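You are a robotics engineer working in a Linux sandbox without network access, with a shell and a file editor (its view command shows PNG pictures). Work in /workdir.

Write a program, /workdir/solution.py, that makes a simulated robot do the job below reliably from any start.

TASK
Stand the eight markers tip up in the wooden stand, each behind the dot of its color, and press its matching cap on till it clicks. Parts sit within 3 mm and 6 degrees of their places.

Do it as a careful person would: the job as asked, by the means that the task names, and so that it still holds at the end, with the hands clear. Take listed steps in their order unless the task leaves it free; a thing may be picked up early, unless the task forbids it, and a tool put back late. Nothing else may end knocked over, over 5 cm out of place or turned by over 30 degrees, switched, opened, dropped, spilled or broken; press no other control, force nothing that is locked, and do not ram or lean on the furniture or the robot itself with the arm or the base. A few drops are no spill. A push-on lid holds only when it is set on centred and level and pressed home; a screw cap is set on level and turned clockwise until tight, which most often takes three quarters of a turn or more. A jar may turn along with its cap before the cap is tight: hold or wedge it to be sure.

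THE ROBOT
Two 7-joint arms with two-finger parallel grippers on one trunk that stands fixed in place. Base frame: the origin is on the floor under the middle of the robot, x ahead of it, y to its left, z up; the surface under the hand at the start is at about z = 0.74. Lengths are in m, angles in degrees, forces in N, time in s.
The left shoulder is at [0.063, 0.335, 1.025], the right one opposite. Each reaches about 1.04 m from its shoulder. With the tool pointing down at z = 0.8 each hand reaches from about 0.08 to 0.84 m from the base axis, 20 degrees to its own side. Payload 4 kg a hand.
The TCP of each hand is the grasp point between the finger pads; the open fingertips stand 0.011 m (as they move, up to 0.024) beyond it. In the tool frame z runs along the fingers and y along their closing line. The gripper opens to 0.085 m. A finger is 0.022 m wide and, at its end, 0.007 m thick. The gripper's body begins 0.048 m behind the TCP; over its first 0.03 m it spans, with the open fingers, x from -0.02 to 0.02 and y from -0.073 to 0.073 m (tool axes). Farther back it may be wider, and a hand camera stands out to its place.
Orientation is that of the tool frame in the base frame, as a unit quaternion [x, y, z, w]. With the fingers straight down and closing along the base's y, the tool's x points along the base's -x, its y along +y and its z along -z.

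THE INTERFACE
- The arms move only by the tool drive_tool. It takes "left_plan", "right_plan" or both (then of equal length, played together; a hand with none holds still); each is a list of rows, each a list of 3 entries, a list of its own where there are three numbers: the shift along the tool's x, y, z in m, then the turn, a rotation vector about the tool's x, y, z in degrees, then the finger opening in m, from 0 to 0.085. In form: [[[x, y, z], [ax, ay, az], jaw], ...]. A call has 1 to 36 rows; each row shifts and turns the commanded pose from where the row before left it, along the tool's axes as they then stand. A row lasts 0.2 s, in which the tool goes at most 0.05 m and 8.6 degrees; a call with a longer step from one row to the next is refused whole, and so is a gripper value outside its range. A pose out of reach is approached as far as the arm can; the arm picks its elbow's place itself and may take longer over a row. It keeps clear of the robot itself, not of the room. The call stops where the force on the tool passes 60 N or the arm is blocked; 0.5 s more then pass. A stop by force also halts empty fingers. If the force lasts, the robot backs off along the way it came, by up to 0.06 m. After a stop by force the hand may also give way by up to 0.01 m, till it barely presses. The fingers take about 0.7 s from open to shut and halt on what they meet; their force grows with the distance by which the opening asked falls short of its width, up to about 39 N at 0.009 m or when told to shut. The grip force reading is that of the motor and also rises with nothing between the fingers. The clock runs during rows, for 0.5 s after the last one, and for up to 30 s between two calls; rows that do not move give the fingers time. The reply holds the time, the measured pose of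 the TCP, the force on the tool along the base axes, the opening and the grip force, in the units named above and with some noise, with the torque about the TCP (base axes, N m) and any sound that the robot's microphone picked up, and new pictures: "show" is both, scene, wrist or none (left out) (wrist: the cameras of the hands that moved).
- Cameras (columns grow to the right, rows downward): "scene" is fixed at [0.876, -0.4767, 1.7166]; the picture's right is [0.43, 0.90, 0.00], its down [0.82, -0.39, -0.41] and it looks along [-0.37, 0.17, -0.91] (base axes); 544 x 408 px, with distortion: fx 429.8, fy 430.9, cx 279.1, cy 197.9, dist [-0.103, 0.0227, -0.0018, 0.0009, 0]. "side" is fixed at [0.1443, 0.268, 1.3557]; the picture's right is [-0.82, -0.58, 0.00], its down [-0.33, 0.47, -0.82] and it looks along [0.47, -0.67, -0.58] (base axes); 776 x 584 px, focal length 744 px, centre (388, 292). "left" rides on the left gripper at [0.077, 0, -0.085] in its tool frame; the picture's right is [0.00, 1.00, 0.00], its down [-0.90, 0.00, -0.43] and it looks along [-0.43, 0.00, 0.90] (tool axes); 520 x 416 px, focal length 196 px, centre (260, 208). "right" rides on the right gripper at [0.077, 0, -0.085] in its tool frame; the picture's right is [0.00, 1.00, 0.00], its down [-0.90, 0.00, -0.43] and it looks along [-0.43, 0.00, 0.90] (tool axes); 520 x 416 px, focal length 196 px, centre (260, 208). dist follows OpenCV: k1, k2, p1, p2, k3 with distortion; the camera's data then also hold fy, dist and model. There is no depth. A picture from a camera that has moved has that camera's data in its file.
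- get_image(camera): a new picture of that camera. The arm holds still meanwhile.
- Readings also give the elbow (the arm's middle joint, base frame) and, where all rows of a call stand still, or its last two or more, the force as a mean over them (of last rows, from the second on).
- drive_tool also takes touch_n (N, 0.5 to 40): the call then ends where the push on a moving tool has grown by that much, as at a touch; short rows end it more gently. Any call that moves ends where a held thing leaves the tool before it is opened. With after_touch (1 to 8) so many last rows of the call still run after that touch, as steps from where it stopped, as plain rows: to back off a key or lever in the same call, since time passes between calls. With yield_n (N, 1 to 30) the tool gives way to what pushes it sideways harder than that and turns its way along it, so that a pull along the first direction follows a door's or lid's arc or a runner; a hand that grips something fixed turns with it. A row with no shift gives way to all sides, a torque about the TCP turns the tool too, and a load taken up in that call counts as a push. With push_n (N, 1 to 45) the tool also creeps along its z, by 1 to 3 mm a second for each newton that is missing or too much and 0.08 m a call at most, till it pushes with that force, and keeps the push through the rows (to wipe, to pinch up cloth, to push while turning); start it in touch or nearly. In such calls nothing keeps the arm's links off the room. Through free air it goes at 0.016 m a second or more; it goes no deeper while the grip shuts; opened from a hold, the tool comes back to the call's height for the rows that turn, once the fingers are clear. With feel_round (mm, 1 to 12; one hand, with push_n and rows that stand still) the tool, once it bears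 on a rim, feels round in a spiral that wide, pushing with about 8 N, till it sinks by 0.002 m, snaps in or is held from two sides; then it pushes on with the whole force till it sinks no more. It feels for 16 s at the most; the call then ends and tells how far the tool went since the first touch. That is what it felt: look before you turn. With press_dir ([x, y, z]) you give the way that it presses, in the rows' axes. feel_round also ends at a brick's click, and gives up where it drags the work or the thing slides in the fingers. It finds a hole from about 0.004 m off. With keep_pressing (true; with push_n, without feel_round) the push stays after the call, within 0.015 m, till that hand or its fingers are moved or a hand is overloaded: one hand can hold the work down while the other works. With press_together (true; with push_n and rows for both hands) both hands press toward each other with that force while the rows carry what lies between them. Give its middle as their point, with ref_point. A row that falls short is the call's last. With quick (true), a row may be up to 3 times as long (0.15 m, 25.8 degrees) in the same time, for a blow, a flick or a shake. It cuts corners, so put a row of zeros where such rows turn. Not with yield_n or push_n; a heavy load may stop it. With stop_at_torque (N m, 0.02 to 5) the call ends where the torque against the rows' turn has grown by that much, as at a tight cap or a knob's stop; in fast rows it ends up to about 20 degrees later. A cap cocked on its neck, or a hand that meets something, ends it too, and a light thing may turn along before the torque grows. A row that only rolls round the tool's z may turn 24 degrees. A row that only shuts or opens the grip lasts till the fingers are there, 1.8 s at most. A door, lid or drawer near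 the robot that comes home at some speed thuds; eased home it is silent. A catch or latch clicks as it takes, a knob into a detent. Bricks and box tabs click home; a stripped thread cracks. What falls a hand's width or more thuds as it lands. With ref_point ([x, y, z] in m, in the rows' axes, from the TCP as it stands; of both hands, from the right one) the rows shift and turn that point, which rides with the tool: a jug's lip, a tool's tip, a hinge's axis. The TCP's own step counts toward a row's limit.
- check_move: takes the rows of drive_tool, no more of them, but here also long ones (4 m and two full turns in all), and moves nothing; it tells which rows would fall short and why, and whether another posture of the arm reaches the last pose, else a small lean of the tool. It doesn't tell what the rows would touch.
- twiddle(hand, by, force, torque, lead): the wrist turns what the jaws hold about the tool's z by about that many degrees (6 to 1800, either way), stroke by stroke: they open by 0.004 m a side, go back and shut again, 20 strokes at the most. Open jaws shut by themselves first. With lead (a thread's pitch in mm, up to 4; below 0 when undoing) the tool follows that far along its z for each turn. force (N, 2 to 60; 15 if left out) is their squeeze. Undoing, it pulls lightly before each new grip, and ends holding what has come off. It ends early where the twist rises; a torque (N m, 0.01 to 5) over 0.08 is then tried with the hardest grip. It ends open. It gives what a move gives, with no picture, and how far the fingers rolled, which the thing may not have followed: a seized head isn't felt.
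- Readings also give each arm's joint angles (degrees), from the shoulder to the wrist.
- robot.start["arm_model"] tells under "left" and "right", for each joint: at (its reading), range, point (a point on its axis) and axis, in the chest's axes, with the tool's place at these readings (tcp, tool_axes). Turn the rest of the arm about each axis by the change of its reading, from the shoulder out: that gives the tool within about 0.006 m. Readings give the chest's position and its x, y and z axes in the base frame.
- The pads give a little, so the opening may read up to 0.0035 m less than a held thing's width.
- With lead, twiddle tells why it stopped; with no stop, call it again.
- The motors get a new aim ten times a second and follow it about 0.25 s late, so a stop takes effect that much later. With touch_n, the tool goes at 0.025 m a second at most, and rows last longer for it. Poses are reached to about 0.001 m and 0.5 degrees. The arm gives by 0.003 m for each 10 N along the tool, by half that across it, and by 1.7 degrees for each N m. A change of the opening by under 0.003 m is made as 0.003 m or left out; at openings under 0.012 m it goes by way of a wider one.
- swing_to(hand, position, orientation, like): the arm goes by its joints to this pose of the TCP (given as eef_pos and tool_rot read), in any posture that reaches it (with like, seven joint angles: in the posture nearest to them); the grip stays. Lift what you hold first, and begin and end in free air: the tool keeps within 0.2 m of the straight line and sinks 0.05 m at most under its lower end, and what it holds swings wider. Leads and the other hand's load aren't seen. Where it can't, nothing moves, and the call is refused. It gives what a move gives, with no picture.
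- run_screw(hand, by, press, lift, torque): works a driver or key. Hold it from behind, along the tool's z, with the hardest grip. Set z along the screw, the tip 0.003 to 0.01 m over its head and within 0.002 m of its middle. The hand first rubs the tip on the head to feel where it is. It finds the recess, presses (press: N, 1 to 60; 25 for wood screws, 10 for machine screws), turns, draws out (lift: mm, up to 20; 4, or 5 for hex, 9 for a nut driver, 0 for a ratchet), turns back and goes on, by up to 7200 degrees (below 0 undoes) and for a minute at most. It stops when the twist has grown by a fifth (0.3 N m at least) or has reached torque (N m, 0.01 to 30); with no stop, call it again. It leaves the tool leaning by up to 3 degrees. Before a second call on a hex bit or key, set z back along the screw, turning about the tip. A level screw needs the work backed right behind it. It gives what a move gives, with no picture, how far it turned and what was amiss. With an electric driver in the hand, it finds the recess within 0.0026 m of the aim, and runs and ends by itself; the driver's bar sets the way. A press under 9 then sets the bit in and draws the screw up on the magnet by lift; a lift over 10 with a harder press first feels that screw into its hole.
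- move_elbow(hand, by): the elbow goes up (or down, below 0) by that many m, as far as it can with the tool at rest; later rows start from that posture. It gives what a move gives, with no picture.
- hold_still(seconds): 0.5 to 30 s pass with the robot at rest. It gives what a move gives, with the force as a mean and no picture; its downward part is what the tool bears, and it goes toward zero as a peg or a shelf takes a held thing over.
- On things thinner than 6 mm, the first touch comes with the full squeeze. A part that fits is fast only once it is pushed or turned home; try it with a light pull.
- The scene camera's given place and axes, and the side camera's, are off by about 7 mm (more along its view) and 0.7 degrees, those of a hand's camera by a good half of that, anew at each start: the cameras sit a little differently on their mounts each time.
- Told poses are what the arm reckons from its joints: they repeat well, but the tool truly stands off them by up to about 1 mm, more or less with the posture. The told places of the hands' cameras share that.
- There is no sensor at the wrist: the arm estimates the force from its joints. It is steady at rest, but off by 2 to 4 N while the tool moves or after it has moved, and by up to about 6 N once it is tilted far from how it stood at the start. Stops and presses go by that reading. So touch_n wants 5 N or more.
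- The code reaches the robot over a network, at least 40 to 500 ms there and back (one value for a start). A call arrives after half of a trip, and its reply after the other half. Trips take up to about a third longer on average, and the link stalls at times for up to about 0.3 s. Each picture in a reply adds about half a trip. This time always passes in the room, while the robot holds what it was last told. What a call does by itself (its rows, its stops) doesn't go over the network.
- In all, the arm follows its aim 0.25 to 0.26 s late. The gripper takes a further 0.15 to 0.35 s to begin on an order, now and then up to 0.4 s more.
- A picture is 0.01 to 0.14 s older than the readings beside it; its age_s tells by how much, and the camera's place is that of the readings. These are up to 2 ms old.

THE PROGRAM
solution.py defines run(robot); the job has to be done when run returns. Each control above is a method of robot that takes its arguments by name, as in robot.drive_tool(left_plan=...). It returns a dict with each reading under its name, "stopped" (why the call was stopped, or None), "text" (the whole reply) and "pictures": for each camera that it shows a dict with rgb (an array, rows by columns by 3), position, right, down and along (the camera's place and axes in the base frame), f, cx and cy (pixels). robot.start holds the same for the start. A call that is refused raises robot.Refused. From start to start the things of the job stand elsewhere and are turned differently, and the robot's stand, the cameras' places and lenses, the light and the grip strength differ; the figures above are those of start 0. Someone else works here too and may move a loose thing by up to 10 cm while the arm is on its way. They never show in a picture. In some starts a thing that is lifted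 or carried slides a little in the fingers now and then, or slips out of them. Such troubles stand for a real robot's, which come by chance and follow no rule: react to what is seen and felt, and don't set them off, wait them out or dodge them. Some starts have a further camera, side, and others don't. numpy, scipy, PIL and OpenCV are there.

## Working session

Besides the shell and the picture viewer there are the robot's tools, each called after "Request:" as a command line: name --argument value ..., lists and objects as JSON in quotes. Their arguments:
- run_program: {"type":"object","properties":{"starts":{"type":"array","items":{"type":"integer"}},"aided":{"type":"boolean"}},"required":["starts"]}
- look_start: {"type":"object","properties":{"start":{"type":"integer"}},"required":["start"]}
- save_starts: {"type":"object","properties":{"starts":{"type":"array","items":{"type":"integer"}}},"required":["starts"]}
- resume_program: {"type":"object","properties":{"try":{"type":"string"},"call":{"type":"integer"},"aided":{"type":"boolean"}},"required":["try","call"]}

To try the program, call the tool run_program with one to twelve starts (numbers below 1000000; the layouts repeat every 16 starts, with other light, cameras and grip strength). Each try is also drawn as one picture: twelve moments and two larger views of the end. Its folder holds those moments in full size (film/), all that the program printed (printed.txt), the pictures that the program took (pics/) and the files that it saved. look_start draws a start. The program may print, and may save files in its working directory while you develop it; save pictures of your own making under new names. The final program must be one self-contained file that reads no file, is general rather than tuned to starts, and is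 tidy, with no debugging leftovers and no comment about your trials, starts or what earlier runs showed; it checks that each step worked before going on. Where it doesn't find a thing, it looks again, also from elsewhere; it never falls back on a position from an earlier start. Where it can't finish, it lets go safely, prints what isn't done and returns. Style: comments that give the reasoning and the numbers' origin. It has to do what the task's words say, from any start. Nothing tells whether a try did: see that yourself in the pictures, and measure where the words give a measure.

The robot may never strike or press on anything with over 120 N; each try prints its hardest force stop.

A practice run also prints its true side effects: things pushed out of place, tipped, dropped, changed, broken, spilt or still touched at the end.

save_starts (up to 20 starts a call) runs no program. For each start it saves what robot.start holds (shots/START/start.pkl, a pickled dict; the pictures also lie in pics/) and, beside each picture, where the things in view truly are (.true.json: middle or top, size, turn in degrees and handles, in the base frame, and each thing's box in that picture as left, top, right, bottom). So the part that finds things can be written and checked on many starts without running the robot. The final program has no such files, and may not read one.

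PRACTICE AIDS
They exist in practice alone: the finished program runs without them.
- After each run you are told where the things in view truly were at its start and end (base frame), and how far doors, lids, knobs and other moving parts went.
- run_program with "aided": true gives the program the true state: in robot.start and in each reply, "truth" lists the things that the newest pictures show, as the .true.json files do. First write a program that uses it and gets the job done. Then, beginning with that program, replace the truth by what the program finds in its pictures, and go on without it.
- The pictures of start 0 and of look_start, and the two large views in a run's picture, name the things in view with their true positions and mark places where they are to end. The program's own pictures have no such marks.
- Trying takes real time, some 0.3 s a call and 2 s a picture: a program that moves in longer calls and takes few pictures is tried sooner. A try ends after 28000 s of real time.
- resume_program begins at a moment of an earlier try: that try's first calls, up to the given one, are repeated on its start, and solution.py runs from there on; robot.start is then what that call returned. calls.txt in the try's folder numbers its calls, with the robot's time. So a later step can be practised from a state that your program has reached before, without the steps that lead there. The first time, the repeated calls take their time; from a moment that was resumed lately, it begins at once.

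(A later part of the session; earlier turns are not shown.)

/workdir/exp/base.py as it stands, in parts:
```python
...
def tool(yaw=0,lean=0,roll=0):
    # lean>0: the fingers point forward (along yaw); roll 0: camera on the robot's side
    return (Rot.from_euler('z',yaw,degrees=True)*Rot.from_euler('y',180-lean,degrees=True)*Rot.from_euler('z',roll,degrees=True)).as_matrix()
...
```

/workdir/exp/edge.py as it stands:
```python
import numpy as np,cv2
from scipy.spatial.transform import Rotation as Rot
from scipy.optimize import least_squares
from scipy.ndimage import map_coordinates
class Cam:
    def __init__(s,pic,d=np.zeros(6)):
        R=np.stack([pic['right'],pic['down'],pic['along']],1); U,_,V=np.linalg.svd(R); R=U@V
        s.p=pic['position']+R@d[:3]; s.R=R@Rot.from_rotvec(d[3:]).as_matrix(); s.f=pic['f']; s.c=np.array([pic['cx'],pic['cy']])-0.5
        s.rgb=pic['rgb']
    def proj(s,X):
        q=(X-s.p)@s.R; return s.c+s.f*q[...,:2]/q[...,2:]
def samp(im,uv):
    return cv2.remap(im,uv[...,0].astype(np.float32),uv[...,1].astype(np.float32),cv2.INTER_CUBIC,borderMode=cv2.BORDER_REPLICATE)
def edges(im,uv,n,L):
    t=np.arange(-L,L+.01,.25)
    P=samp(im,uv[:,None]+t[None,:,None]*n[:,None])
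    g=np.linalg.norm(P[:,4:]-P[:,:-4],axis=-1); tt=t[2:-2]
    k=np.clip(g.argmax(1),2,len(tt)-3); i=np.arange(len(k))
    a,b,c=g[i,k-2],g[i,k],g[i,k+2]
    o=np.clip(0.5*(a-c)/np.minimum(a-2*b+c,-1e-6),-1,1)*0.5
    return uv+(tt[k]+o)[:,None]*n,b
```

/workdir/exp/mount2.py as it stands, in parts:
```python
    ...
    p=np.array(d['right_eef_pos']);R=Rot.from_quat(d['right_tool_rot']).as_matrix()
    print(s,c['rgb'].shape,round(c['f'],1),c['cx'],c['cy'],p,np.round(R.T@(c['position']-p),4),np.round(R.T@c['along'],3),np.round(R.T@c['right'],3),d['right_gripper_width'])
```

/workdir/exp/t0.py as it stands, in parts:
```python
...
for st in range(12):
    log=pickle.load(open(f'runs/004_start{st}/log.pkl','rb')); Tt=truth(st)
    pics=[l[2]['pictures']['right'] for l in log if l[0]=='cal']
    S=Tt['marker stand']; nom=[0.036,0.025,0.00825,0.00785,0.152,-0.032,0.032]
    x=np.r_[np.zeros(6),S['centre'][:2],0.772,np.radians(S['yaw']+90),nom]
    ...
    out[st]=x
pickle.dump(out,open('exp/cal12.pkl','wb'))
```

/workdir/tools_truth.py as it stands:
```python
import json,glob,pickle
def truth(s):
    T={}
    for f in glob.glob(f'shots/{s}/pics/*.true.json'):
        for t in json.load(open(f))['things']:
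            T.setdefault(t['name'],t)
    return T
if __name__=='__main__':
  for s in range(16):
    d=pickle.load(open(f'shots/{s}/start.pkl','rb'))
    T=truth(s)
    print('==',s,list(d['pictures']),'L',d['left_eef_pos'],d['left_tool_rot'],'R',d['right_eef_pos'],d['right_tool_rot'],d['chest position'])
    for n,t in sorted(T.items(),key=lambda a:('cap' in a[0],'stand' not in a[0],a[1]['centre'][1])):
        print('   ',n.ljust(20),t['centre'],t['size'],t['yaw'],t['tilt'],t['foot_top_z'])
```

```bash
cd /workdir; cat > exp/t1.py <<'E'
import pickle,sys,time,cv2,numpy as np
sys.path.insert(0,'.');sys.path.insert(0,'exp')
from tools_truth import truth
from edge import *
cal=pickle.load(open('exp/cal12.pkl','rb'))
N='red orange yellow green blue purple brown black'.split()
np.set_printoptions(linewidth=200,suppress=True)
def pix(c,X):
    uv=c.proj(X); ok=(uv[:,0]>5)&(uv[:,0]<515)&(uv[:,1]>5)&(uv[:,1]<220)&((X-c.p)@c.R[:,2]>0.03)
    u=np.round(uv[ok]).astype(int); return c.rgb[u[:,1],u[:,0]].astype(float)
ALL={}
for st in range(12):
    log=pickle.load(open(f'runs/004_start{st}/log.pkl','rb')); T=truth(st); x=cal[st]
    cams=[(l[0],Cam(l[2]['pictures']['right'],x[:6])) for l in log]
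    v=np.array([np.cos(x[9]),np.sin(x[9]),0]); u=np.array([-v[1],v[0],0]); o=x[6:9]
    W=np.array([o+u*a+v*b for a in np.linspace(-.14,.14,40) for b in (-.028,-.005,.021,.027)])
    wood=np.array([np.median(pix(c,W),0) for t,c in cams if t=='cal'])
    tab=np.array([np.median(c.rgb[:220].reshape(-1,3),0) for t,c in cams if t in('over','marker','free')])
    w=np.median(wood,0); g=np.array([205,172,122])/w
    D={}
    for t,c in cams:
        for n in N:
            m=np.array(T[n+' marker']['centre'])
            for key,ss in((n,np.arange(-16,9,3)),('white',np.r_[np.arange(-43,-23,3),np.arange(16,33,3)])):
                P=[]
                for s in ss:
                    a=np.array([1,0,0.]); q=m+a*s/1e3; e=c.p-q; e[0]=0; e/=np.linalg.norm(e); e2=np.cross(a,e)
                    P+=[q+0.008*(e*np.cos(f)+e2*np.sin(f)) for f in(-.6,0,.6)]
                if t in('over','marker') and abs(c.p[1]-m[1])<0.2: D.setdefault(key,[]).append(pix(c,np.array(P)))
            if t=='cal': D.setdefault('dot'+n,[]).append(pix(c,np.array([o+u*(3.5-N.index(n))*.036-v*.017+d for d in(0,u*.003,-u*.003,v*.003,-v*.003)])))
        if t=='cal':
            D.setdefault('hole',[]).append(pix(c,np.array([o+u*(3.5-i)*.036+v*.008+d for i in range(8) for d in(0,u*.003,-u*.003,v*.003,-v*.003)])))
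    D={k:np.vstack(a)*g for k,a in D.items()}; ALL[st]=D
    print(st,'wood',w,'rng',wood[:,1].min(),wood[:,1].max(),'table',np.round(np.median(tab,0)*g),'rng',np.round(tab[:,1].min()*g[1]),np.round(tab[:,1].max()*g[1]),'white',np.round(np.median(D['white'],0)))
for k in N+['dot'+n for n in N]+['hole']:
    M=np.array([np.median(ALL[s][k],0) for s in ALL])
    print(k.ljust(10),np.round(np.median(M,0)),np.round(M.min(0)),np.round(M.max(0)))
E
python3 exp/t1.py
```

```text
0 wood [192.  167.  123.5] rng 157.0 188.0 table [132. 147. 125.] rng 128.0 150.0 white [217. 209. 195.]
1 wood [196.   166.   116.75] rng 154.0 173.0 table [140. 149. 127.] rng 124.0 157.0 white [213. 206. 192.]
2 wood [219.  183.5 131.5] rng 169.0 193.0 table [137. 144. 122.] rng 127.0 156.0 white [211. 202. 187.]
3 wood [239.5  201.75 145.25] rng 184.0 213.0 table [124. 133. 112.] rng 124.0 152.0 white [197. 188. 172.]
4 wood [229.25 161.5  100.  ] rng 154.0 168.0 table [127. 138. 119.] rng 113.0 148.0 white [206. 199. 189.]
5 wood [216.75 182.5  130.5 ] rng 165.0 206.0 table [133. 142. 122.] rng 127.0 159.0 white [212. 205. 191.]
6 wood [199.   172.75 122.25] rng 157.0 186.0 table [126. 139. 122.] rng 112.0 154.0 white [202. 195. 186.]
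7 wood [211.  175.  120.5] rng 161.5 188.0 table [131. 141. 120.] rng 113.0 153.0 white [202. 196. 183.]
8 wood [210.5  162.25 109.  ] rng 142.0 175.0 table [121. 130. 107.] rng 110.0 145.0 white [192. 186. 175.]
9 wood [191.   162.   114.25] rng 153.0 175.0 table [133. 142. 122.] rng 120.0 154.0 white [216. 207. 198.]
10 wood [196.75 160.25 106.  ] rng 150.0 172.5 table [129. 140. 122.] rng 131.0 155.0 white [209. 204. 195.]
11 wood [222.75 183.   127.  ] rng 156.5 194.0 table [126. 138. 118.] rng 122.0 163.0 white [201. 195. 183.]
red        [177.  46.  41.] [164.  42.  37.] [195.  54.  48.]
orange     [193.  90.  29.] [172.  77.  25.] [215. 102.  41.]
yellow     [200. 161.  33.] [177. 142.  25.] [222. 180.  49.]
green      [ 48. 123.  55.] [ 39. 112.  49.] [ 55. 140.  65.]
blue       [ 42.  67. 139.] [ 36.  61. 129.] [ 46.  74. 152.]
purple     [101.  57. 127.] [ 92.  51. 115.] [108.  62. 135.]
brown      [83. 52. 36.] [73. 46. 31.] [86. 57. 41.]
black      [41. 37. 33.] [35. 32. 29.] [48. 43. 39.]
dotred     [216.  71.  65.] [190.  46.  40.] [224.  81.  77.]
dotorange  [225. 131.  64.] [217. 105.  35.] [257. 138.  77.]
dotyellow  [227. 204.  66.] [218. 184.  31.] [255. 210.  94.]
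dotgreen   [ 72. 149.  81.] [ 66. 145.  78.] [ 77. 156.  84.]
dotblue    [ 65.  91. 168.] [ 61.  88. 160.] [ 81. 101. 173.]
dotpurple  [113.  66. 143.] [108.  63. 138.] [131.  92. 160.]
dotbrown   [105.  70.  51.] [98. 66. 47.] [124.  95.  78.]
dotblack   [52. 49. 47.] [48. 46. 43.] [77. 73. 71.]
hole       [55. 40. 23.] [53. 38. 21.] [57. 43. 26.]
```

```bash
cd /workdir; cat > src/p1.py <<'E'
"""Stand eight markers tip up in their stand and press the matching caps on.

The right arm does the work and sees through the camera on its gripper. Every step is
"look, act, check", so a thing that was moved or lost is simply looked for again.

A marker lies flat, and the table keeps a level hand from it. So it is taken from above, laid
on a free spot, taken again with the hand leaning 45 degrees one way, and stands upright once
the hand leans 45 degrees the other way. A lying cap is stood on its mouth in the same manner.

Lengths are in m, angles in degrees, forces in N; MM marks numbers given in millimetres.
"""
import itertools
from dataclasses import dataclass, replace

import cv2
import numpy as np
from scipy.spatial.transform import Rotation

MM = 0.001
X, Y, UP = np.eye(3)

# ---------------------------------------------------------------- the parts
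# All sizes are measured on the parts, in close pictures and between the jaws.
TABLE_Z = 0.74                          # as given; refined by the stand's measured height
STAND_HALF = np.array([32, 152]) * MM   # half the width and half the length of the block
STAND_HEIGHT = 32 * MM
HOLE_ROW, DOT_ROW = 8 * MM, -17 * MM    # the two rows, off the block's centre line
SLOTS = (np.arange(8) - 3.5) * 36 * MM  # places along the rows
HOLE_RADIUS, DOT_RADIUS = 8.25 * MM, 7.8 * MM
HOLE_DEPTH = 26 * MM
HALF_LENGTH = {'marker': 61 * MM, 'cap': 19 * MM}
RADIUS = {'marker': 8 * MM, 'cap': 9 * MM}
NECK_RADIUS = 5.5 * MM
CAP_SEAT = 53 * MM                      # from a marker's middle to that of its cap, pressed home
# A marker's bands from its rear to its tip: from, to (off the middle), radius, is it white.
BANDS = [(-61 * MM, -47 * MM, 8 * MM, False), (-47 * MM, -20 * MM, 8 * MM, True),
         (-20 * MM, 12 * MM, 8 * MM, False), (12 * MM, 36 * MM, 8 * MM, True),
         (36 * MM, 45 * MM, NECK_RADIUS, False)]

# The paints as a camera shows them once the markers' white reads WHITE in all channels.
WHITE = 206
PAINTS = {'red': (177, 48, 45), 'orange': (193, 93, 32), 'yellow': (200, 167, 36),
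          'green': (48, 127, 61), 'blue': (42, 69, 153), 'purple': (101, 59, 140),
          'brown': (83, 54, 40), 'black': (41, 38, 36)}
WOOD = (205, 178, 134)


def unit(v):
    return v / np.maximum(np.linalg.norm(v, axis=-1, keepdims=True), 1e-12)


def level(heading):
    """The level direction with this heading."""
    return np.array([np.cos(np.radians(heading)), np.sin(np.radians(heading)), 0.0])


def heading_of(v):
    return np.degrees(np.arctan2(v[1], v[0]))


def angle_between(a, b):
    return np.degrees(np.arccos(np.clip(a @ b, -1, 1)))


@dataclass
class Thing:
    """A marker or cap: its middle, and its axis toward the end that has to be up.
    The stand: the middle of its top, and the direction from the dots to the holes."""
    kind: str
    colour: str
    pos: np.ndarray
    axis: np.ndarray
    quality: float = 0.0                # share of its outline that the pictures confirmed

    def at(self, along, across=0.0):
        """Points along the axis and (for level things) to the left of it."""
        return (self.pos + np.multiply.outer(along, self.axis)
                + np.multiply.outer(across, np.cross(UP, self.axis)))

    def carried(self, origin, axes):
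        """The same thing in the base frame, if so far it was given in this frame."""
        return replace(self, pos=origin + axes @ self.pos, axis=axes @ self.axis)

    def seen_from(self, origin, axes):
        return replace(self, pos=(self.pos - origin) @ axes, axis=self.axis @ axes)

    @property
    def lying(self):
        return abs(self.axis[2]) < 0.7


# ---------------------------------------------------------------- colours and pictures
class Palette:
    """Tells how much a pixel looks like each paint, under this light and in this camera."""
    LEVELS = 44                         # steps of the look-up table, about the size of the grain
    LOW, HIGH = np.log(25), np.log(330)  # logarithms turn shade into a shift; 25 damps dark grain

    def __init__(self, pictures):
        # Nothing on the table reflects more blue than white paint and paper do, and most of
        # what the camera sees past the fingers is the table itself.
        pixels = np.vstack([cv2.blur(p, (3, 3))[:220].reshape(-1, 3) for p in pictures])
        low, high = np.percentile(pixels[:, 2], [98.5, 99.7])
        white = np.median(pixels[(pixels[:, 2] >= low) & (pixels[:, 2] <= high)], axis=0)
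        self.gain = (WHITE / white).astype(np.float32)
        table = np.median(pixels, axis=0) * self.gain
        # name: colour, least and most light on it (as linear factors), most gloss
        kinds = {name: (rgb, 0.12, 1.7, 0.05) for name, rgb in PAINTS.items()}
        kinds.update(white=((WHITE,) * 3, 0.6, 1.6, 0), wood=(WOOD, 0.4, 1.7, 0.05),
                     table=(table, 0.3, 1.5, 0))
        steps = np.linspace(self.LOW, self.HIGH, self.LEVELS)
        grid = np.stack(np.meshgrid(steps, steps, steps, indexing='ij'), -1).reshape(-1, 3)
        gaps = {}
        for name, (rgb, least, most, gloss) in kinds.items():
            light, sheen = np.meshgrid(np.geomspace(least, most, 16), np.linspace(0, 1, 5) ** 2)
            linear = light.reshape(-1, 1) * ((np.array(rgb) / 255) ** 2.2
                                             + gloss * sheen.reshape(-1, 1))
            shades = np.log(255 * linear ** (1 / 2.2) + 25)
            gaps[name] = ((shades ** 2).sum(1) - 2 * grid @ shades.T).min(1) + (grid ** 2).sum(1)
        nearest = np.min(list(gaps.values()), axis=0)
        self.tables = {name: np.exp(-(gap - nearest) / 0.012 - nearest / 0.12).astype(np.float32)
                       for name, gap in gaps.items()}

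    def like(self, rgb, name):
        """0 to 1 for each of these raw pixels."""
        place = (np.log(np.maximum(rgb, 0) * self.gain + 25) - self.LOW) / (self.HIGH - self.LOW)
        r, g, b = np.moveaxis(np.rint(np.minimum(place, 1) * (self.LEVELS - 1)).astype(int), -1, 0)
        return self.tables[name][(r * self.LEVELS + g) * self.LEVELS + b]


def finger_length(opening):
    """How far the fingertips stand beyond the TCP: they swing on an arc, from 24 mm when
    nearly shut to 11 mm when wide open."""
    return np.interp(opening, [0.03, 0.04, 0.06, 0.085], [24, 22, 18.5, 11]) * MM


def tool_pose(reply, hand='right'):
    return np.array(reply[hand + '_eef_pos']), Rotation.from_quat(reply[hand + '_tool_rot']).as_matrix()


class View:
    """One picture of the right hand's camera, taken at rest."""

    def __init__(self, reply, mount):
        picture = reply['pictures']['right']
        self.rgb = np.asarray(picture['rgb'], np.float32)
        self.focal = picture['f']
        self.centre = np.array([picture['cx'], picture['cy']]) - 0.5    # pixel centres are whole
        told = np.stack([picture['right'], picture['down'], picture['along']], axis=1)
        self.told = np.array(picture['position']), Rotation.from_matrix(told).as_matrix()
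        self.tool = tool_pose(reply)
        self.opening = reply['right_gripper_width']
        self.remount(mount)

    def remount(self, mount):
        """mount: the shift and turn (rad) by which the camera sits off its told place."""
        self.origin = self.told[0] + self.told[1] @ mount[:3]
        self.axes = self.told[1] @ Rotation.from_rotvec(mount[3:]).as_matrix()

    def project(self, points):
        local = (points - self.origin) @ self.axes
        return self.centre + self.focal * local[..., :2] / np.maximum(local[..., 2:], 1e-4)

    def sample(self, pixels, image=None, how=cv2.INTER_LINEAR):
        pixels = np.clip(pixels, -9, 9999).astype(np.float32)
        return cv2.remap(self.rgb if image is None else image, pixels, None, how)

    def clear(self, covers=(), margin=3):
        """The mask of the pixels that neither the hand nor these markers and caps cover."""
        tips = [[11 * MM, side * self.opening / 2, finger_length(self.opening)] for side in (-1, 1)]
        (left, top), (right, _) = self.project(self.tool[0] + np.array(tips) @ self.tool[1].T)
        rows, columns = np.indices(self.rgb.shape[:2])
        outward = np.maximum(left - columns, columns - right)
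        # A fingertip is 18 px wide; from there its links slope away to the picture's corners.
        # The palm fills the picture from 100 rows below the tips.
        hand = (outward > -margin) & (rows > top - margin + 0.6 * np.maximum(outward - 18, 0))
        mask = np.uint8(~hand & (rows < top + 100))
        for thing in covers:
            balls = thing.at(np.linspace(-1, 1, 13) * HALF_LENGTH[thing.kind])
            for ball, pixel in zip(balls, self.project(balls)):
                depth = (ball - self.origin) @ self.axes[:, 2]
                if depth > 0.02:
                    size = 1.3 * RADIUS[thing.kind] * self.focal * np.linalg.norm(ball - self.origin)
                    cv2.circle(mask, np.rint(pixel).astype(int).tolist(), int(size / depth ** 2) + 1, 0, -1)
        mask[:2] = mask[:, :2] = mask[:, -2:] = 0
        return mask

    def shows(self, points, mask):
        return self.sample(self.project(points).reshape(1, -1, 2), mask, cv2.INTER_NEAREST)[0] > 0


# ---------------------------------------------------------------- fitting outlines to edges
def stand_outline(stand):
    """Pieces of outline: points, tangents, directions away from the paint, the paint."""
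    left = np.cross(UP, stand.axis)
    ring = np.array([level(a) for a in range(0, 360, 24)])
    pieces = [(middle + radius * ring, np.cross(UP, ring), -ring, 'wood')
              for row, radius in ((HOLE_ROW, HOLE_RADIUS), (DOT_ROW, DOT_RADIUS))
              for middle in stand.at(row, SLOTS)]
    for side in (-1, 1):
        pieces.append((stand.at(side * STAND_HALF[0], np.linspace(-0.95, 0.95, 24) * STAND_HALF[1]),
                       left, side * stand.axis, 'wood'))
        pieces.append((stand.at(np.linspace(-0.8, 0.8, 8) * STAND_HALF[0], side * STAND_HALF[1]),
                       stand.axis, side * left, 'wood'))
    return pieces


def round_outline(thing, eye):
    """The same for a marker or cap, as seen from eye."""
    axis, half, radius = thing.axis, HALF_LENGTH[thing.kind], RADIUS[thing.kind]
    height = (eye - thing.pos) @ axis
    offset = eye - thing.at(height)
    front = unit(offset + 1e-9)
    grazing = np.arccos(min(1.0, radius / max(np.linalg.norm(offset), 1e-6)))

    def radial(angles):
        return np.outer(np.cos(angles), front) + np.outer(np.sin(angles), np.cross(axis, front))

    def sides(start, end, r, paint):
        places = np.arange(start + 3 * MM, end - 2 * MM, 4 * MM)
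        return [(thing.at(places) + r * out, axis, out, paint)
                for out in radial([-grazing, grazing]) if grazing > 0.8]

    def border(place, r, way, spread):
        out = radial(np.linspace(-spread, spread, 7) * grazing)
        return thing.at(place) + r * out, np.cross(axis, out), way * axis, thing.colour

    def rim(way):
        # An end that faces the eye shows its far arc against the background, else its near one.
        start, end = (grazing, 2 * np.pi - grazing) if way * height > half else (-grazing, grazing)
        out = radial(np.linspace(start, end, 2 + int(3.3 * (end - start)))[1:-1])
        return thing.at(way * half) + (radius - 0.4 * MM) * out, np.cross(axis, out), out + way * axis, thing.colour

    if thing.kind == 'cap':
        return sides(-half, half, radius - 0.4 * MM, thing.colour) + [rim(-1), rim(1)]
    pieces = [rim(-1)]
    for start, end, r, white in BANDS:
        pieces += sides(start, end, r, 'white' if white else thing.colour)
        if white:
            pieces.append(border(start, r, 1, 0.6))
    shoulder = BANDS[-1][0]
    pieces.append(border(BANDS[2][0], radius, -1, 0.6))
    pieces.append(border(shoulder, NECK_RADIUS if height > shoulder else radius, -1, 0.35))
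    return pieces


def find_edges(thing, view, mask, palette, reach):
    """Seeks each visible point of the outline within reach (px) along its normal. Returns the
    points, their normals, how far off the edges lie, and how well these suit the paint."""
    pieces = stand_outline(thing) if thing.kind == 'stand' else round_outline(thing, view.origin)
    points, tangents, outward = (np.vstack([np.broadcast_to(p[k], p[0].shape) for p in pieces])
                                 for k in range(3))
    paints = np.array([p[3] for p in pieces for _ in p[0]])
    keep = view.shows(points, mask)
    if not keep.any():
        return np.zeros((0, 3)), np.zeros((0, 2)), np.zeros(0), np.zeros(0)
    points, tangents, outward, paints = points[keep], tangents[keep], outward[keep], paints[keep]
    pixels = view.project(points)
    normals = unit(view.project(points + 1e-4 * tangents) - pixels)[:, ::-1] * [1, -1]
    normals *= np.sign(((view.project(points + 1e-4 * outward) - pixels) * normals).sum(1))[:, None]
    # Profiles in half pixels. An edge is a peak of the colour's slope; of several, that one
    # counts which has the paint 2 px inside it and something else 2 px outside.
    steps = np.arange(-2 * reach - 4, 2 * reach + 5) / 2
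    profile = view.sample(pixels[:, None] + steps[:, None] * normals[:, None], how=cv2.INTER_CUBIC)
    like = np.zeros(profile.shape[:2])
    for paint in set(paints):
        like[paints == paint] = palette.like(profile[paints == paint], paint)
    slope = np.linalg.norm(profile[:, 3:] + profile[:, 2:-1] - profile[:, 1:-2] - profile[:, :-3], axis=-1)
    slope = (slope[:, 1:] + slope[:, :-1]) / 2
    before, here, after = slope[:, 1:-3], slope[:, 2:-2], slope[:, 3:-1]
    suits = like[:, :-8] * (1 - like[:, 8:])
    peak = (here >= before) & (here > after) & (here > 12)
    best = np.arange(len(points)), (peak * np.sqrt(here) * (0.1 + suits)).argmax(1)
    bend = np.minimum(before[best] - 2 * here[best] + after[best], -1e-6)
    off = steps[4:-4][best[1]] + np.clip(0.25 * (before[best] - after[best]) / bend, -0.25, 0.25)
    return points, normals, off, peak[best] * (0.1 + 0.9 * suits[best])


def shifts(*vectors):
    """Freedoms for a fit. Each is as long as the error that is to be expected along it."""
    return [np.r_[v, 0, 0, 0] for v in vectors]


def turns(*vectors):
    return [np.r_[0, 0, 0, np.radians(v)] for v in vectors]


def fit(thing, views, palette, freedoms, covers=(), reach=8, mount=None):
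    """Moves the thing along its freedoms till its outline lies on the pictures' edges.
    If mount is given, it is refined too, in place."""
    own = np.array(freedoms)
    # A hand's camera is said to sit some 4 mm and 0.4 degrees off its told place.
    slack = np.zeros((0, 6)) if mount is None else np.diag([4 * MM] * 3 + [np.radians(0.4)] * 3)
    moved = np.zeros(len(own) + len(slack))
    masks = [view.clear(covers, 3 if mount is None else 14) for view in views]
    for span in [reach, reach, (reach + 2) // 2, (reach + 2) // 2, 3, 2, 2]:
        rows, offs, weights = [], [], []
        for view, mask in zip(views, masks):
            points, normals, off, suits = find_edges(thing, view, mask, palette, span)
            speeds = [f[:3] + np.cross(f[3:], points - thing.pos) for f in own]
            speeds += [-view.axes @ f[:3] - np.cross(view.axes @ f[3:], points - view.origin) for f in slack]
            pixels = view.project(points)
            rows.append(np.transpose([((view.project(points + 1e-3 * s) - pixels) * normals).sum(1) * 1e3
                                      for s in speeds]))
            offs.append(off)
            weights.append(suits)
        rows, offs, weights = np.vstack(rows), np.concatenate(offs), np.concatenate(weights)
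        if len(offs) < 8:
            return replace(thing, quality=0.0)
        step = np.zeros(len(moved))
        for scale in np.geomspace(span, max(0.4, span / 6), 6):   # ever stricter with outliers
            weighted = rows.T * weights / (1 + ((offs - rows @ step) / scale) ** 2)
            step = np.linalg.solve(weighted @ rows + np.eye(len(step)), weighted @ offs - moved)
        moved += step
        twist = step[:len(own)] @ own
        thing = replace(thing, pos=thing.pos + twist[:3], axis=Rotation.from_rotvec(twist[3:]).apply(thing.axis))
        if mount is not None:
            mount += step[len(own):] @ slack
            for view in views:
                view.remount(mount)
    return replace(thing, quality=float(np.mean(weights * (abs(offs - rows @ step) < 1.0))))


# ---------------------------------------------------------------- searching the table
class Chart:
    """The views, laid out on a level plane as seen from above. Each cell is taken from the
    view that looks at it most steeply."""
    CELL = 2 * MM

    def __init__(self, views, palette, height, corners, covers=(), margin=3):
        self.palette, self.height, self.low = palette, height, np.array(corners[0][:2])
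        xs, ys = (np.arange(corners[0][k], corners[1][k], self.CELL) for k in range(2))
        self.points = np.stack(np.meshgrid(xs, ys, [height]), axis=-1)[:, :, 0]
        self.rgb = np.zeros(self.points.shape, np.float32)
        steepest = np.zeros(self.points.shape[:2])
        for view in views:
            pixels = view.project(self.points)
            steep = unit(view.origin - self.points)[..., 2]
            steep *= view.sample(pixels, view.clear(covers, margin), cv2.INTER_NEAREST)
            better = steep > steepest
            self.rgb[better], steepest[better] = view.sample(pixels)[better], steep[better]
        self.seen = steepest > 0

    def like(self, name, blur=3 * MM):
        """The map of a paint; where nothing was seen, it is undecided."""
        like = np.where(self.seen, self.palette.like(self.rgb, name), np.float32(0.25))
        return cv2.GaussianBlur(like, (0, 0), blur / self.CELL)

    def best_places(self, probes, headings, count):
        """probes: (map, along, across) of a pattern. Returns up to count separate places with
        their direction, where the maps under the probes are highest together."""
        logs = {id(p[0]): np.log(np.maximum(p[0], 0) + 0.1) for p in probes}  # 0.1 forgives a miss
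        border = int(max(np.hypot(p[1], p[2]) for p in probes) / self.CELL) + 2
        logs = {key: np.pad(log, border, constant_values=-1.5) for key, log in logs.items()}
        rows, columns = self.seen.shape
        top, turn = np.full((rows, columns), -np.inf), np.zeros((rows, columns))
        for heading in headings:
            total = np.zeros((rows, columns), np.float32)
            for layer, along, across in probes:
                dx, dy, _ = (along * level(heading) + across * level(heading + 90)) / self.CELL
                column, row = border + round(dx), border + round(dy)
                total += logs[id(layer)][row:row + rows, column:column + columns]
            turn[total > top] = heading
            top = np.maximum(top, total)
        places = []
        for _ in range(count):
            cell = np.unravel_index(top.argmax(), top.shape)
            places.append((self.points[cell], level(turn[cell])))
            top[np.linalg.norm(self.points - self.points[cell], axis=-1) < 20 * MM] = -np.inf
        return places

    def stands(self):
        wood = self.like('wood', 2 * MM)
        other = 1 - wood
        probes = [(other, row, slot) for row in (HOLE_ROW, DOT_ROW) for slot in SLOTS]
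        probes += [(wood, row, slot) for row in (HOLE_ROW, DOT_ROW) for slot in SLOTS[1:] - 18 * MM]
        probes += [(wood, 24 * MM, slot) for slot in SLOTS]
        probes += [(wood, row, end) for row in (-22 * MM, 22 * MM) for end in (-0.144, 0.144)]
        return [Thing('stand', 'wood', pos, axis) for pos, axis in self.best_places(probes, range(0, 360, 2), 2)]

    def markers(self, colour):
        paint, white = self.like(colour, 2 * MM), self.like('white', 2 * MM)
        probes = [(paint, s * MM, 0) for s in (-54, -13, -4, 5, 43)]
        probes += [(white, s * MM, 0) for s in (-40, -27, 19, 29)]
        other = 1 - white
        probes += [(other, s * MM, side * 14 * MM) for s in (-33, 24) for side in (-1, 1)]
        return [Thing('marker', colour, pos, axis) for pos, axis in self.best_places(probes, range(0, 360, 4), 3)]

    def cap_spots(self, colour):
        """Blots of this colour and of a cap's size, with bare table around them."""
        paint, table = self.like(colour, 4 * MM), self.like('table')
        probes = [(paint, 0, 0)] * 6 + [(table, *level(a)[:2] * 27 * MM) for a in range(0, 360, 45)]
        return [pos for pos, _ in self.best_places(probes, [0], 3)]
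E
cat > exp/h.py <<'E'
import pickle,sys,time,cv2,numpy as np
sys.path.insert(0,'/workdir');sys.path.insert(0,'/workdir/src')
from tools_truth import truth
np.set_printoptions(linewidth=200,suppress=True,precision=2)
exec(open('/workdir/src/p1.py').read())
def load(st,run='004'):
    log=pickle.load(open(f'/workdir/runs/{run}_start{st}/log.pkl','rb'))
    return [(l[0],{**l[3],'pictures':l[2]['pictures']}) for l in log if l[1]=='right']
def draw(view,things,pal,scale=1,covers=()):
    im=cv2.resize(np.clip(view.rgb*pal.gain,0,255).astype(np.uint8),None,fx=scale,fy=scale,interpolation=cv2.INTER_CUBIC)
    for t in things:
        P,n,off,su=find_edges(t,view,view.clear(covers),pal,2)
        for p,o,s in zip(view.project(P),off,su):
            cv2.circle(im,np.rint((p+.5)*scale-.5).astype(int).tolist(),1 if scale>1 else 0,(0,255,255) if abs(o)<1 and s>.5 else (255,0,255),-1)
    return im
def save(ims,c,name='a'):
    ims=list(ims)
    while len(ims)%c: ims.append(ims[0]*0)
    cv2.imwrite(f'/workdir/v/{name}.png',np.vstack([np.hstack(ims[i:i+c]) for i in range(0,len(ims),c)])[...,::-1])
E
cat > exp/t2.py <<'E'
from h import *
cal=pickle.load(open('exp/cal12.pkl','rb'))
out={};ims=[]
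for st in range(12):
    t0=time.time()
    L=load(st); T=truth(st); mount=np.zeros(6)
    V=[View(r,mount) for t,r in L]; ov=V[:3]
    pal=Palette([v.rgb for v in ov]); t1=time.time()
    ch=Chart(ov,pal,0.772,((0.25,-0.9),(0.9,0.15)),margin=14)
    S=ch.stands(); t2=time.time()
    fr=shifts(X*.01,Y*.01,UP*.01)+turns(UP*3)
    s=fit(S[0],ov,pal,fr); q0=s.quality
    cv=V[3:9]
    s=fit(s,cv,pal,fr,reach=16,mount=mount); q1=s.quality
    s=fit(s,cv,pal,fr,reach=4,mount=mount)
    print(st,pal.gain,np.array(WOOD)*0+np.median(ch.rgb[ch.like('wood')>.5],0)*pal.gain,'q',round(q0,2),round(q1,2),round(s.quality,2),mount[:3]*1e3,np.degrees(mount[3:]),(mount-cal[st][:6])[:3]*1e3,(s.pos-np.r_[T['marker stand']['centre'][:2],.772])*1e3,round(heading_of(s.axis)-T['marker stand']['yaw']-90,1),round(t1-t0,1),round(t2-t1,1),round(time.time()-t2,1))
    out[st]=(mount,s.pos,s.axis,pal.gain)
    for v in V: v.remount(mount)
    if st in(4,9,10): ims+=[draw(V[4],[s],pal),draw(V[6],[s],pal),np.repeat(np.uint8(255*pal.like(V[6].rgb,'wood')*(0.3+0.7*V[6].clear()))[...,None],3,2)]
pickle.dump(out,open('exp/cal12b.pkl','wb')); save(ims,3)
E
python3 exp/t2.py
```

```text
0 [0.98 0.98 1.01] [187.73 162.35 124.33] q 0.99 0.98 0.98 [-2.52  3.23 -1.63] [-0.05  0.17 -0.23] [0.06 0.19 0.02] [-0.7   0.19 -0.24] 0.0 0.3 0.5 0.3
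1 [0.96 0.98 1.06] [190.94 164.78 126.37] q 0.99 0.98 0.98 [ 0.76 -1.84  1.99] [ 0.13 -0.17 -0.04] [ 0.03  0.15 -0.2 ] [-0.34 -0.06  0.09] 0.3 0.3 0.5 0.3
2 [0.87 0.9  0.95] [186.58 160.33 122.17] q 0.82 0.97 0.97 [1.89 1.42 0.64] [0.36 0.23 0.47] [ 0.03  0.12 -0.29] [-0.29  0.54  0.64] -0.0 0.3 0.5 0.3
3 [0.84 0.86 0.92] [189.85 163.52 124.84] q 0.99 0.98 0.98 [-1.31 -0.02 -1.34] [-0.28 -0.24 -0.18] [ 0.    0.18 -0.3 ] [-0.52  0.12  0.92] 0.5 0.3 0.5 0.3
4 [0.85 1.05 1.27] [181.27 156.16 118.94] q 0.67 0.98 0.98 [-1.05  3.17 -8.57] [-0.18 -0.55  0.03] [ 0.02  0.02 -0.2 ] [-0.34  0.29 -0.17] 0.2 0.2 0.5 0.3
5 [0.94 0.97 1.04] [202.05 176.75 135.27] q 0.8 0.98 0.98 [-4.17 -1.65 -0.5 ] [-0.15  0.45 -0.14] [0.02 0.09 0.03] [0.69 0.15 0.3 ] -0.4 0.3 0.5 0.3
6 [0.99 0.99 1.05] [183.28 160.19 122.41] q 0.99 0.98 0.98 [-0.72  0.81 -6.97] [ 0.19 -0.23  0.09] [ 0.06 -0.1   0.18] [ 0.25 -0.34  0.17] 0.1 0.2 0.5 0.3
7 [0.91 0.95 1.03] [187.83 162.69 123.72] q 0.89 0.98 0.98 [ 4.83 -0.32  3.59] [ 0.13 -0.33 -0.35] [0.02 0.02 0.29] [ 0.28 -0.11  0.03] 0.5 0.3 0.5 0.3
8 [0.96 1.07 1.2 ] [191.13 164.69 124.26] q 0.98 0.98 0.98 [ 0.27 -1.35  7.64] [-0.13  0.26 -0.04] [-0.06  0.04 -0.01] [-0.15  0.22  0.12] 0.7 0.2 0.5 0.3
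9 [0.95 0.98 1.03] [184.52 160.19 123.3 ] q 0.97 0.99 0.99 [-2.46  2.72  1.36] [-0.43 -0.24 -0.02] [-0.    0.21 -0.18] [ 0.48 -0.12 -0.52] -0.3 0.3 0.5 0.3
10 [0.97 1.03 1.15] [193.79 167.1  125.58] q 0.88 0.98 0.98 [-2.52  1.95 -0.2 ] [-0.41 -0.17  0.12] [ 0.07  0.18 -0.49] [ 0.47  0.12 -0.09] -0.4 0.2 0.5 0.3
11 [0.85 0.89 0.97] [182.02 157.43 120.68] q 0.9 0.98 0.98 [-0.36  5.48 -2.77] [ 0.13 -0.17 -0.46] [ 0.   -0.25 -0.32] [-1.1   0.69  1.22] -0.1 0.3 0.5 0.3
```

View /workdir/v/a.png

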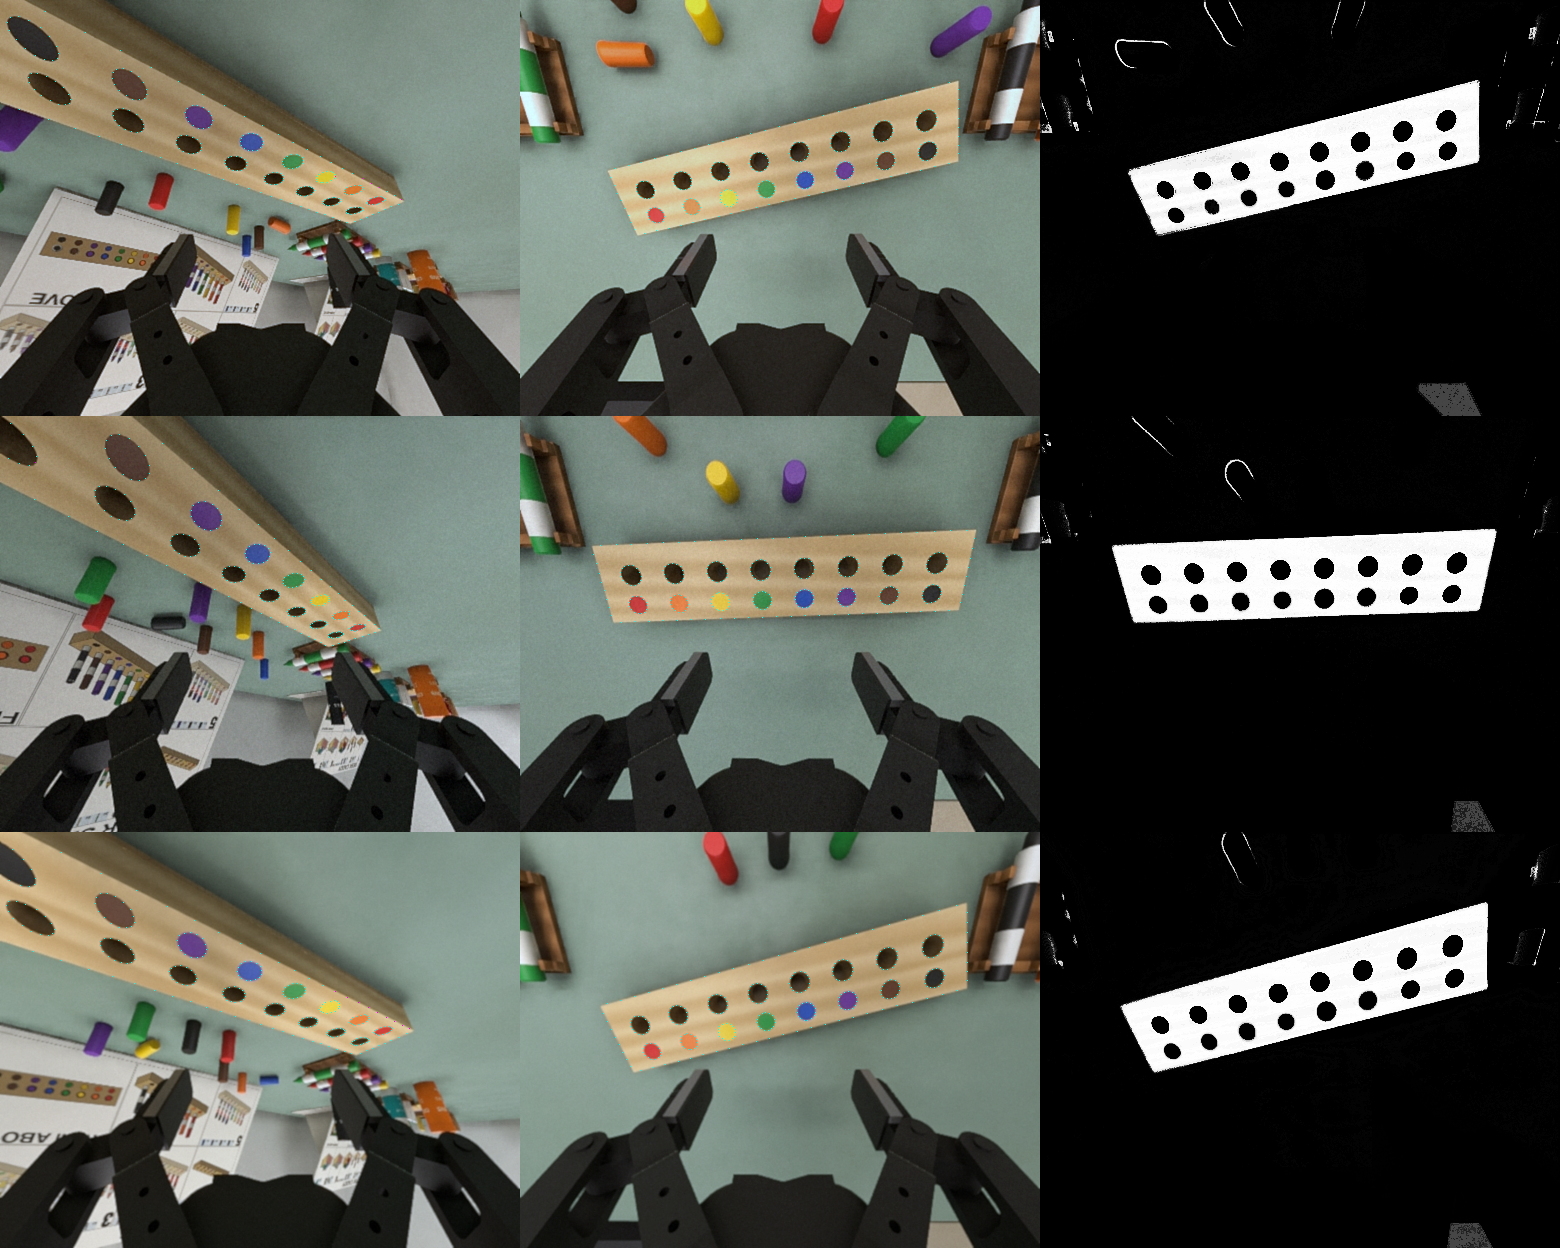

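```bash
cd /workdir; python3 - <<'E'
s=open('src/p1.py').read()
s=s.replace("""# The paints as a camera shows them once the markers' white reads WHITE in all channels.
WHITE = 206""","""# The paints as a camera shows them once the brightest white reads WHITE in all channels.
WHITE = 222""").replace("white=((WHITE,) * 3, 0.6, 1.6, 0)","white=((WHITE,) * 3, 0.5, 1.4, 0)")
open('src/p1.py','w').write(s)
E
cat > exp/t3.py <<'E'
from h import *
cal=pickle.load(open('exp/cal12b.pkl','rb'))
ims=[];R=[]
for st in range(12):
    t0=time.time()
    L=load(st); T=truth(st); mount=cal[st][0]
    V=[View(r,mount) for t,r in L]; ov=V[:3]
    pal=Palette([v.rgb for v in ov])
    ch=Chart(ov,pal,0.762,((0.25,-0.9),(0.9,0.15)))
    o=[];M=[];o2=[]
    for c in PAINTS:
        C=[fit(m,ov,pal,shifts(X*.01,Y*.01,UP*.01)+turns(UP*5,np.cross(UP,m.axis)*3),reach=5) for m in ch.markers(c)]
        C.sort(key=lambda m:-m.quality); m=C[0]; M.append(m)
        e=(m.pos-T[c+' marker']['centre'])*1e3
        o.append(f'{c[:3]} {m.quality:.2f}/{max([k.quality for k in C if np.linalg.norm(k.pos-m.pos)>.01]+[0]):.2f}'); R.append(np.r_[e,heading_of(m.axis),np.degrees(m.axis[2])])
    for (t,r),v in zip(L,V):
        if t=='marker':
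            m=min(M,key=lambda m:abs(m.pos[1]-v.tool[0][1]))
            k=fit(m,[v],pal,shifts(X*.01,Y*.01,UP*.01)+turns(UP*5,np.cross(UP,m.axis)*3))
            o2.append(f'{k.colour[:3]} {k.quality:.2f} {np.round((k.pos-T[k.colour+" marker"]["centre"])*1e3,1)}')
            if st in(4,10) and k.colour in('brown','black','green'): ims.append(draw(v,[k],pal,3)[150:750,600:960])
    print(st,*o,round(time.time()-t0,1));print('    ',*o2)
R=np.array(R);print(R.mean(0),R.std(0),abs(R).max(0))
save(ims,len(ims))
E
python3 exp/t3.py
```

```text
0 red 0.79/0.28 ora 0.76/0.33 yel 0.73/0.30 gre 0.85/0.28 blu 0.84/0.53 pur 0.81/0.29 bro 0.76/0.22 bla 0.85/0.22 2.2
     bro 0.77 [-0.9  0.1 -3.7] bla 0.91 [-1.  -0.2 -3.8] gre 0.89 [-0.8 -0.6 -4. ] yel 0.85 [-0.2 -0.1 -3.1]
1 red 0.81/0.28 ora 0.73/0.47 yel 0.43/0.32 gre 0.88/0.30 blu 0.82/0.30 pur 0.80/0.29 bro 0.70/0.20 bla 0.83/0.20 2.2
     bro 0.70 [-0.1 -0.1 -2.9] bla 0.83 [-0.3 -0.2 -3.2] gre 0.89 [-0.3 -0.2 -3. ] yel 0.50 [-12.   -0.1   2.6]
2 red 0.84/0.29 ora 0.80/0.39 yel 0.40/0.27 gre 0.89/0.28 blu 0.87/0.55 pur 0.81/0.28 bro 0.76/0.22 bla 0.80/0.25 2.1
     bro 0.74 [-0.3  0.3 -2.5] bla 0.77 [-0.3  0.7 -2.5] gre 0.86 [-0.6  0.3 -2.8] yel 0.58 [-12.4   0.3   5.3]
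3 red 0.81/0.27 ora 0.76/0.32 yel 0.44/0.26 gre 0.50/0.24 blu 0.82/0.52 pur 0.85/0.53 bro 0.75/0.21 bla 0.79/0.57 2.1
     bro 0.76 [-0.2 -0.1 -1.9] bla 0.80 [-0.2 -0.2 -2.2] gre 0.58 [-11.6  -0.2  -1.6] yel 0.56 [-11.6  -0.4   5.3]
4 red 0.80/0.38 ora 0.76/0.38 yel 0.74/0.30 gre 0.86/0.25 blu 0.84/0.26 pur 0.81/0.27 bro 0.67/0.36 bla 0.67/0.23 2.1
     bro 0.68 [-0.2  0.2 -3.8] bla 0.52 [-0.3  0.3 -3.8] gre 0.90 [-0.4  0.4 -4. ] yel 0.80 [-0.7 -0.1 -3.7]
5 red 0.77/0.28 ora 0.69/0.30 yel 0.53/0.21 gre 0.81/0.32 blu 0.81/0.28 pur 0.80/0.29 bro 0.74/0.36 bla 0.75/0.28 2.1
     blu 0.88 [ 0.4 -0.7 -2.2] bla 0.85 [ 0.5 -0.7 -2.4] gre 0.87 [ 0.2 -0.3 -2.9] red 0.87 [ 0.2 -0.4 -3.1]
6 red 0.81/0.29 ora 0.79/0.37 yel 0.69/0.28 gre 0.85/0.29 blu 0.82/0.29 pur 0.81/0.30 bro 0.74/0.22 bla 0.79/0.18 2.1
     bro 0.68 [-0.2 -0.3 -3.1] bla 0.87 [-0.1 -0.5 -3.1] gre 0.90 [ 0.1 -0.6 -3.3] yel 0.71 [ 0.2 -0.4 -2.9]
7 red 0.82/0.25 ora 0.79/0.34 yel 0.49/0.28 gre 0.85/0.30 blu 0.83/0.54 pur 0.82/0.28 bro 0.76/0.21 bla 0.83/0.26 2.0
     bro 0.62 [ 0.2 -0.2 -3.1] bla 0.73 [ 0.3  0.  -3.2] gre 0.88 [ 0.2  0.  -3.5] yel 0.57 [-11.6   0.2   4.4]
8 red 0.77/0.28 ora 0.72/0.33 yel 0.66/0.30 gre 0.85/0.31 blu 0.80/0.53 pur 0.79/0.29 bro 0.68/0.51 bla 0.72/0.23 1.9
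     bro 0.64 [ 0.   0.2 -2.8] bla 0.80 [-0.2  0.5 -2.9] gre 0.85 [ 0.   0.4 -3.2] yel 0.76 [-0.1  0.3 -2.8]
9 red 0.85/0.57 ora 0.80/0.29 yel 0.75/0.28 gre 0.91/0.59 blu 0.84/0.53 pur 0.87/0.31 bro 0.75/0.23 bla 0.87/0.62 1.9
     bro 0.72 [-0.3 -0.6 -3.7] bla 0.72 [-0.2  0.1 -4. ] gre 0.90 [-0.5 -0.6 -4. ] yel 0.84 [-0.2 -0.4 -3.6]
10 red 0.76/0.27 ora 0.81/0.30 yel 0.70/0.33 gre 0.89/0.33 blu 0.83/0.30 pur 0.80/0.28 bro 0.78/0.20 bla 0.77/0.23 1.9
     bro 0.74 [-0.2 -0.3 -3.1] bla 0.75 [-0.2 -0.2 -3.5] gre 0.90 [ 0.2 -0.5 -3.5] yel 0.80 [ 0.  -0.4 -2.9]
11 red 0.79/0.27 ora 0.76/0.39 yel 0.51/0.39 gre 0.54/0.31 blu 0.81/0.31 pur 0.76/0.27 bro 0.76/0.19 bla 0.80/0.26 2.0
     bro 0.65 [-1.3  0.1 -2.3] bla 0.73 [-1.3  0.5 -2.4] gre 0.52 [-12.6  -0.7  -1.1] yel 0.56 [-12.7  -1.2   5. ]
[ -1.38  -0.22  -0.13 -12.98   0.33] [ 2.81  0.68  1.2  46.5   0.9 ] [ 12.35   2.54   7.79 179.93   3.97]
```

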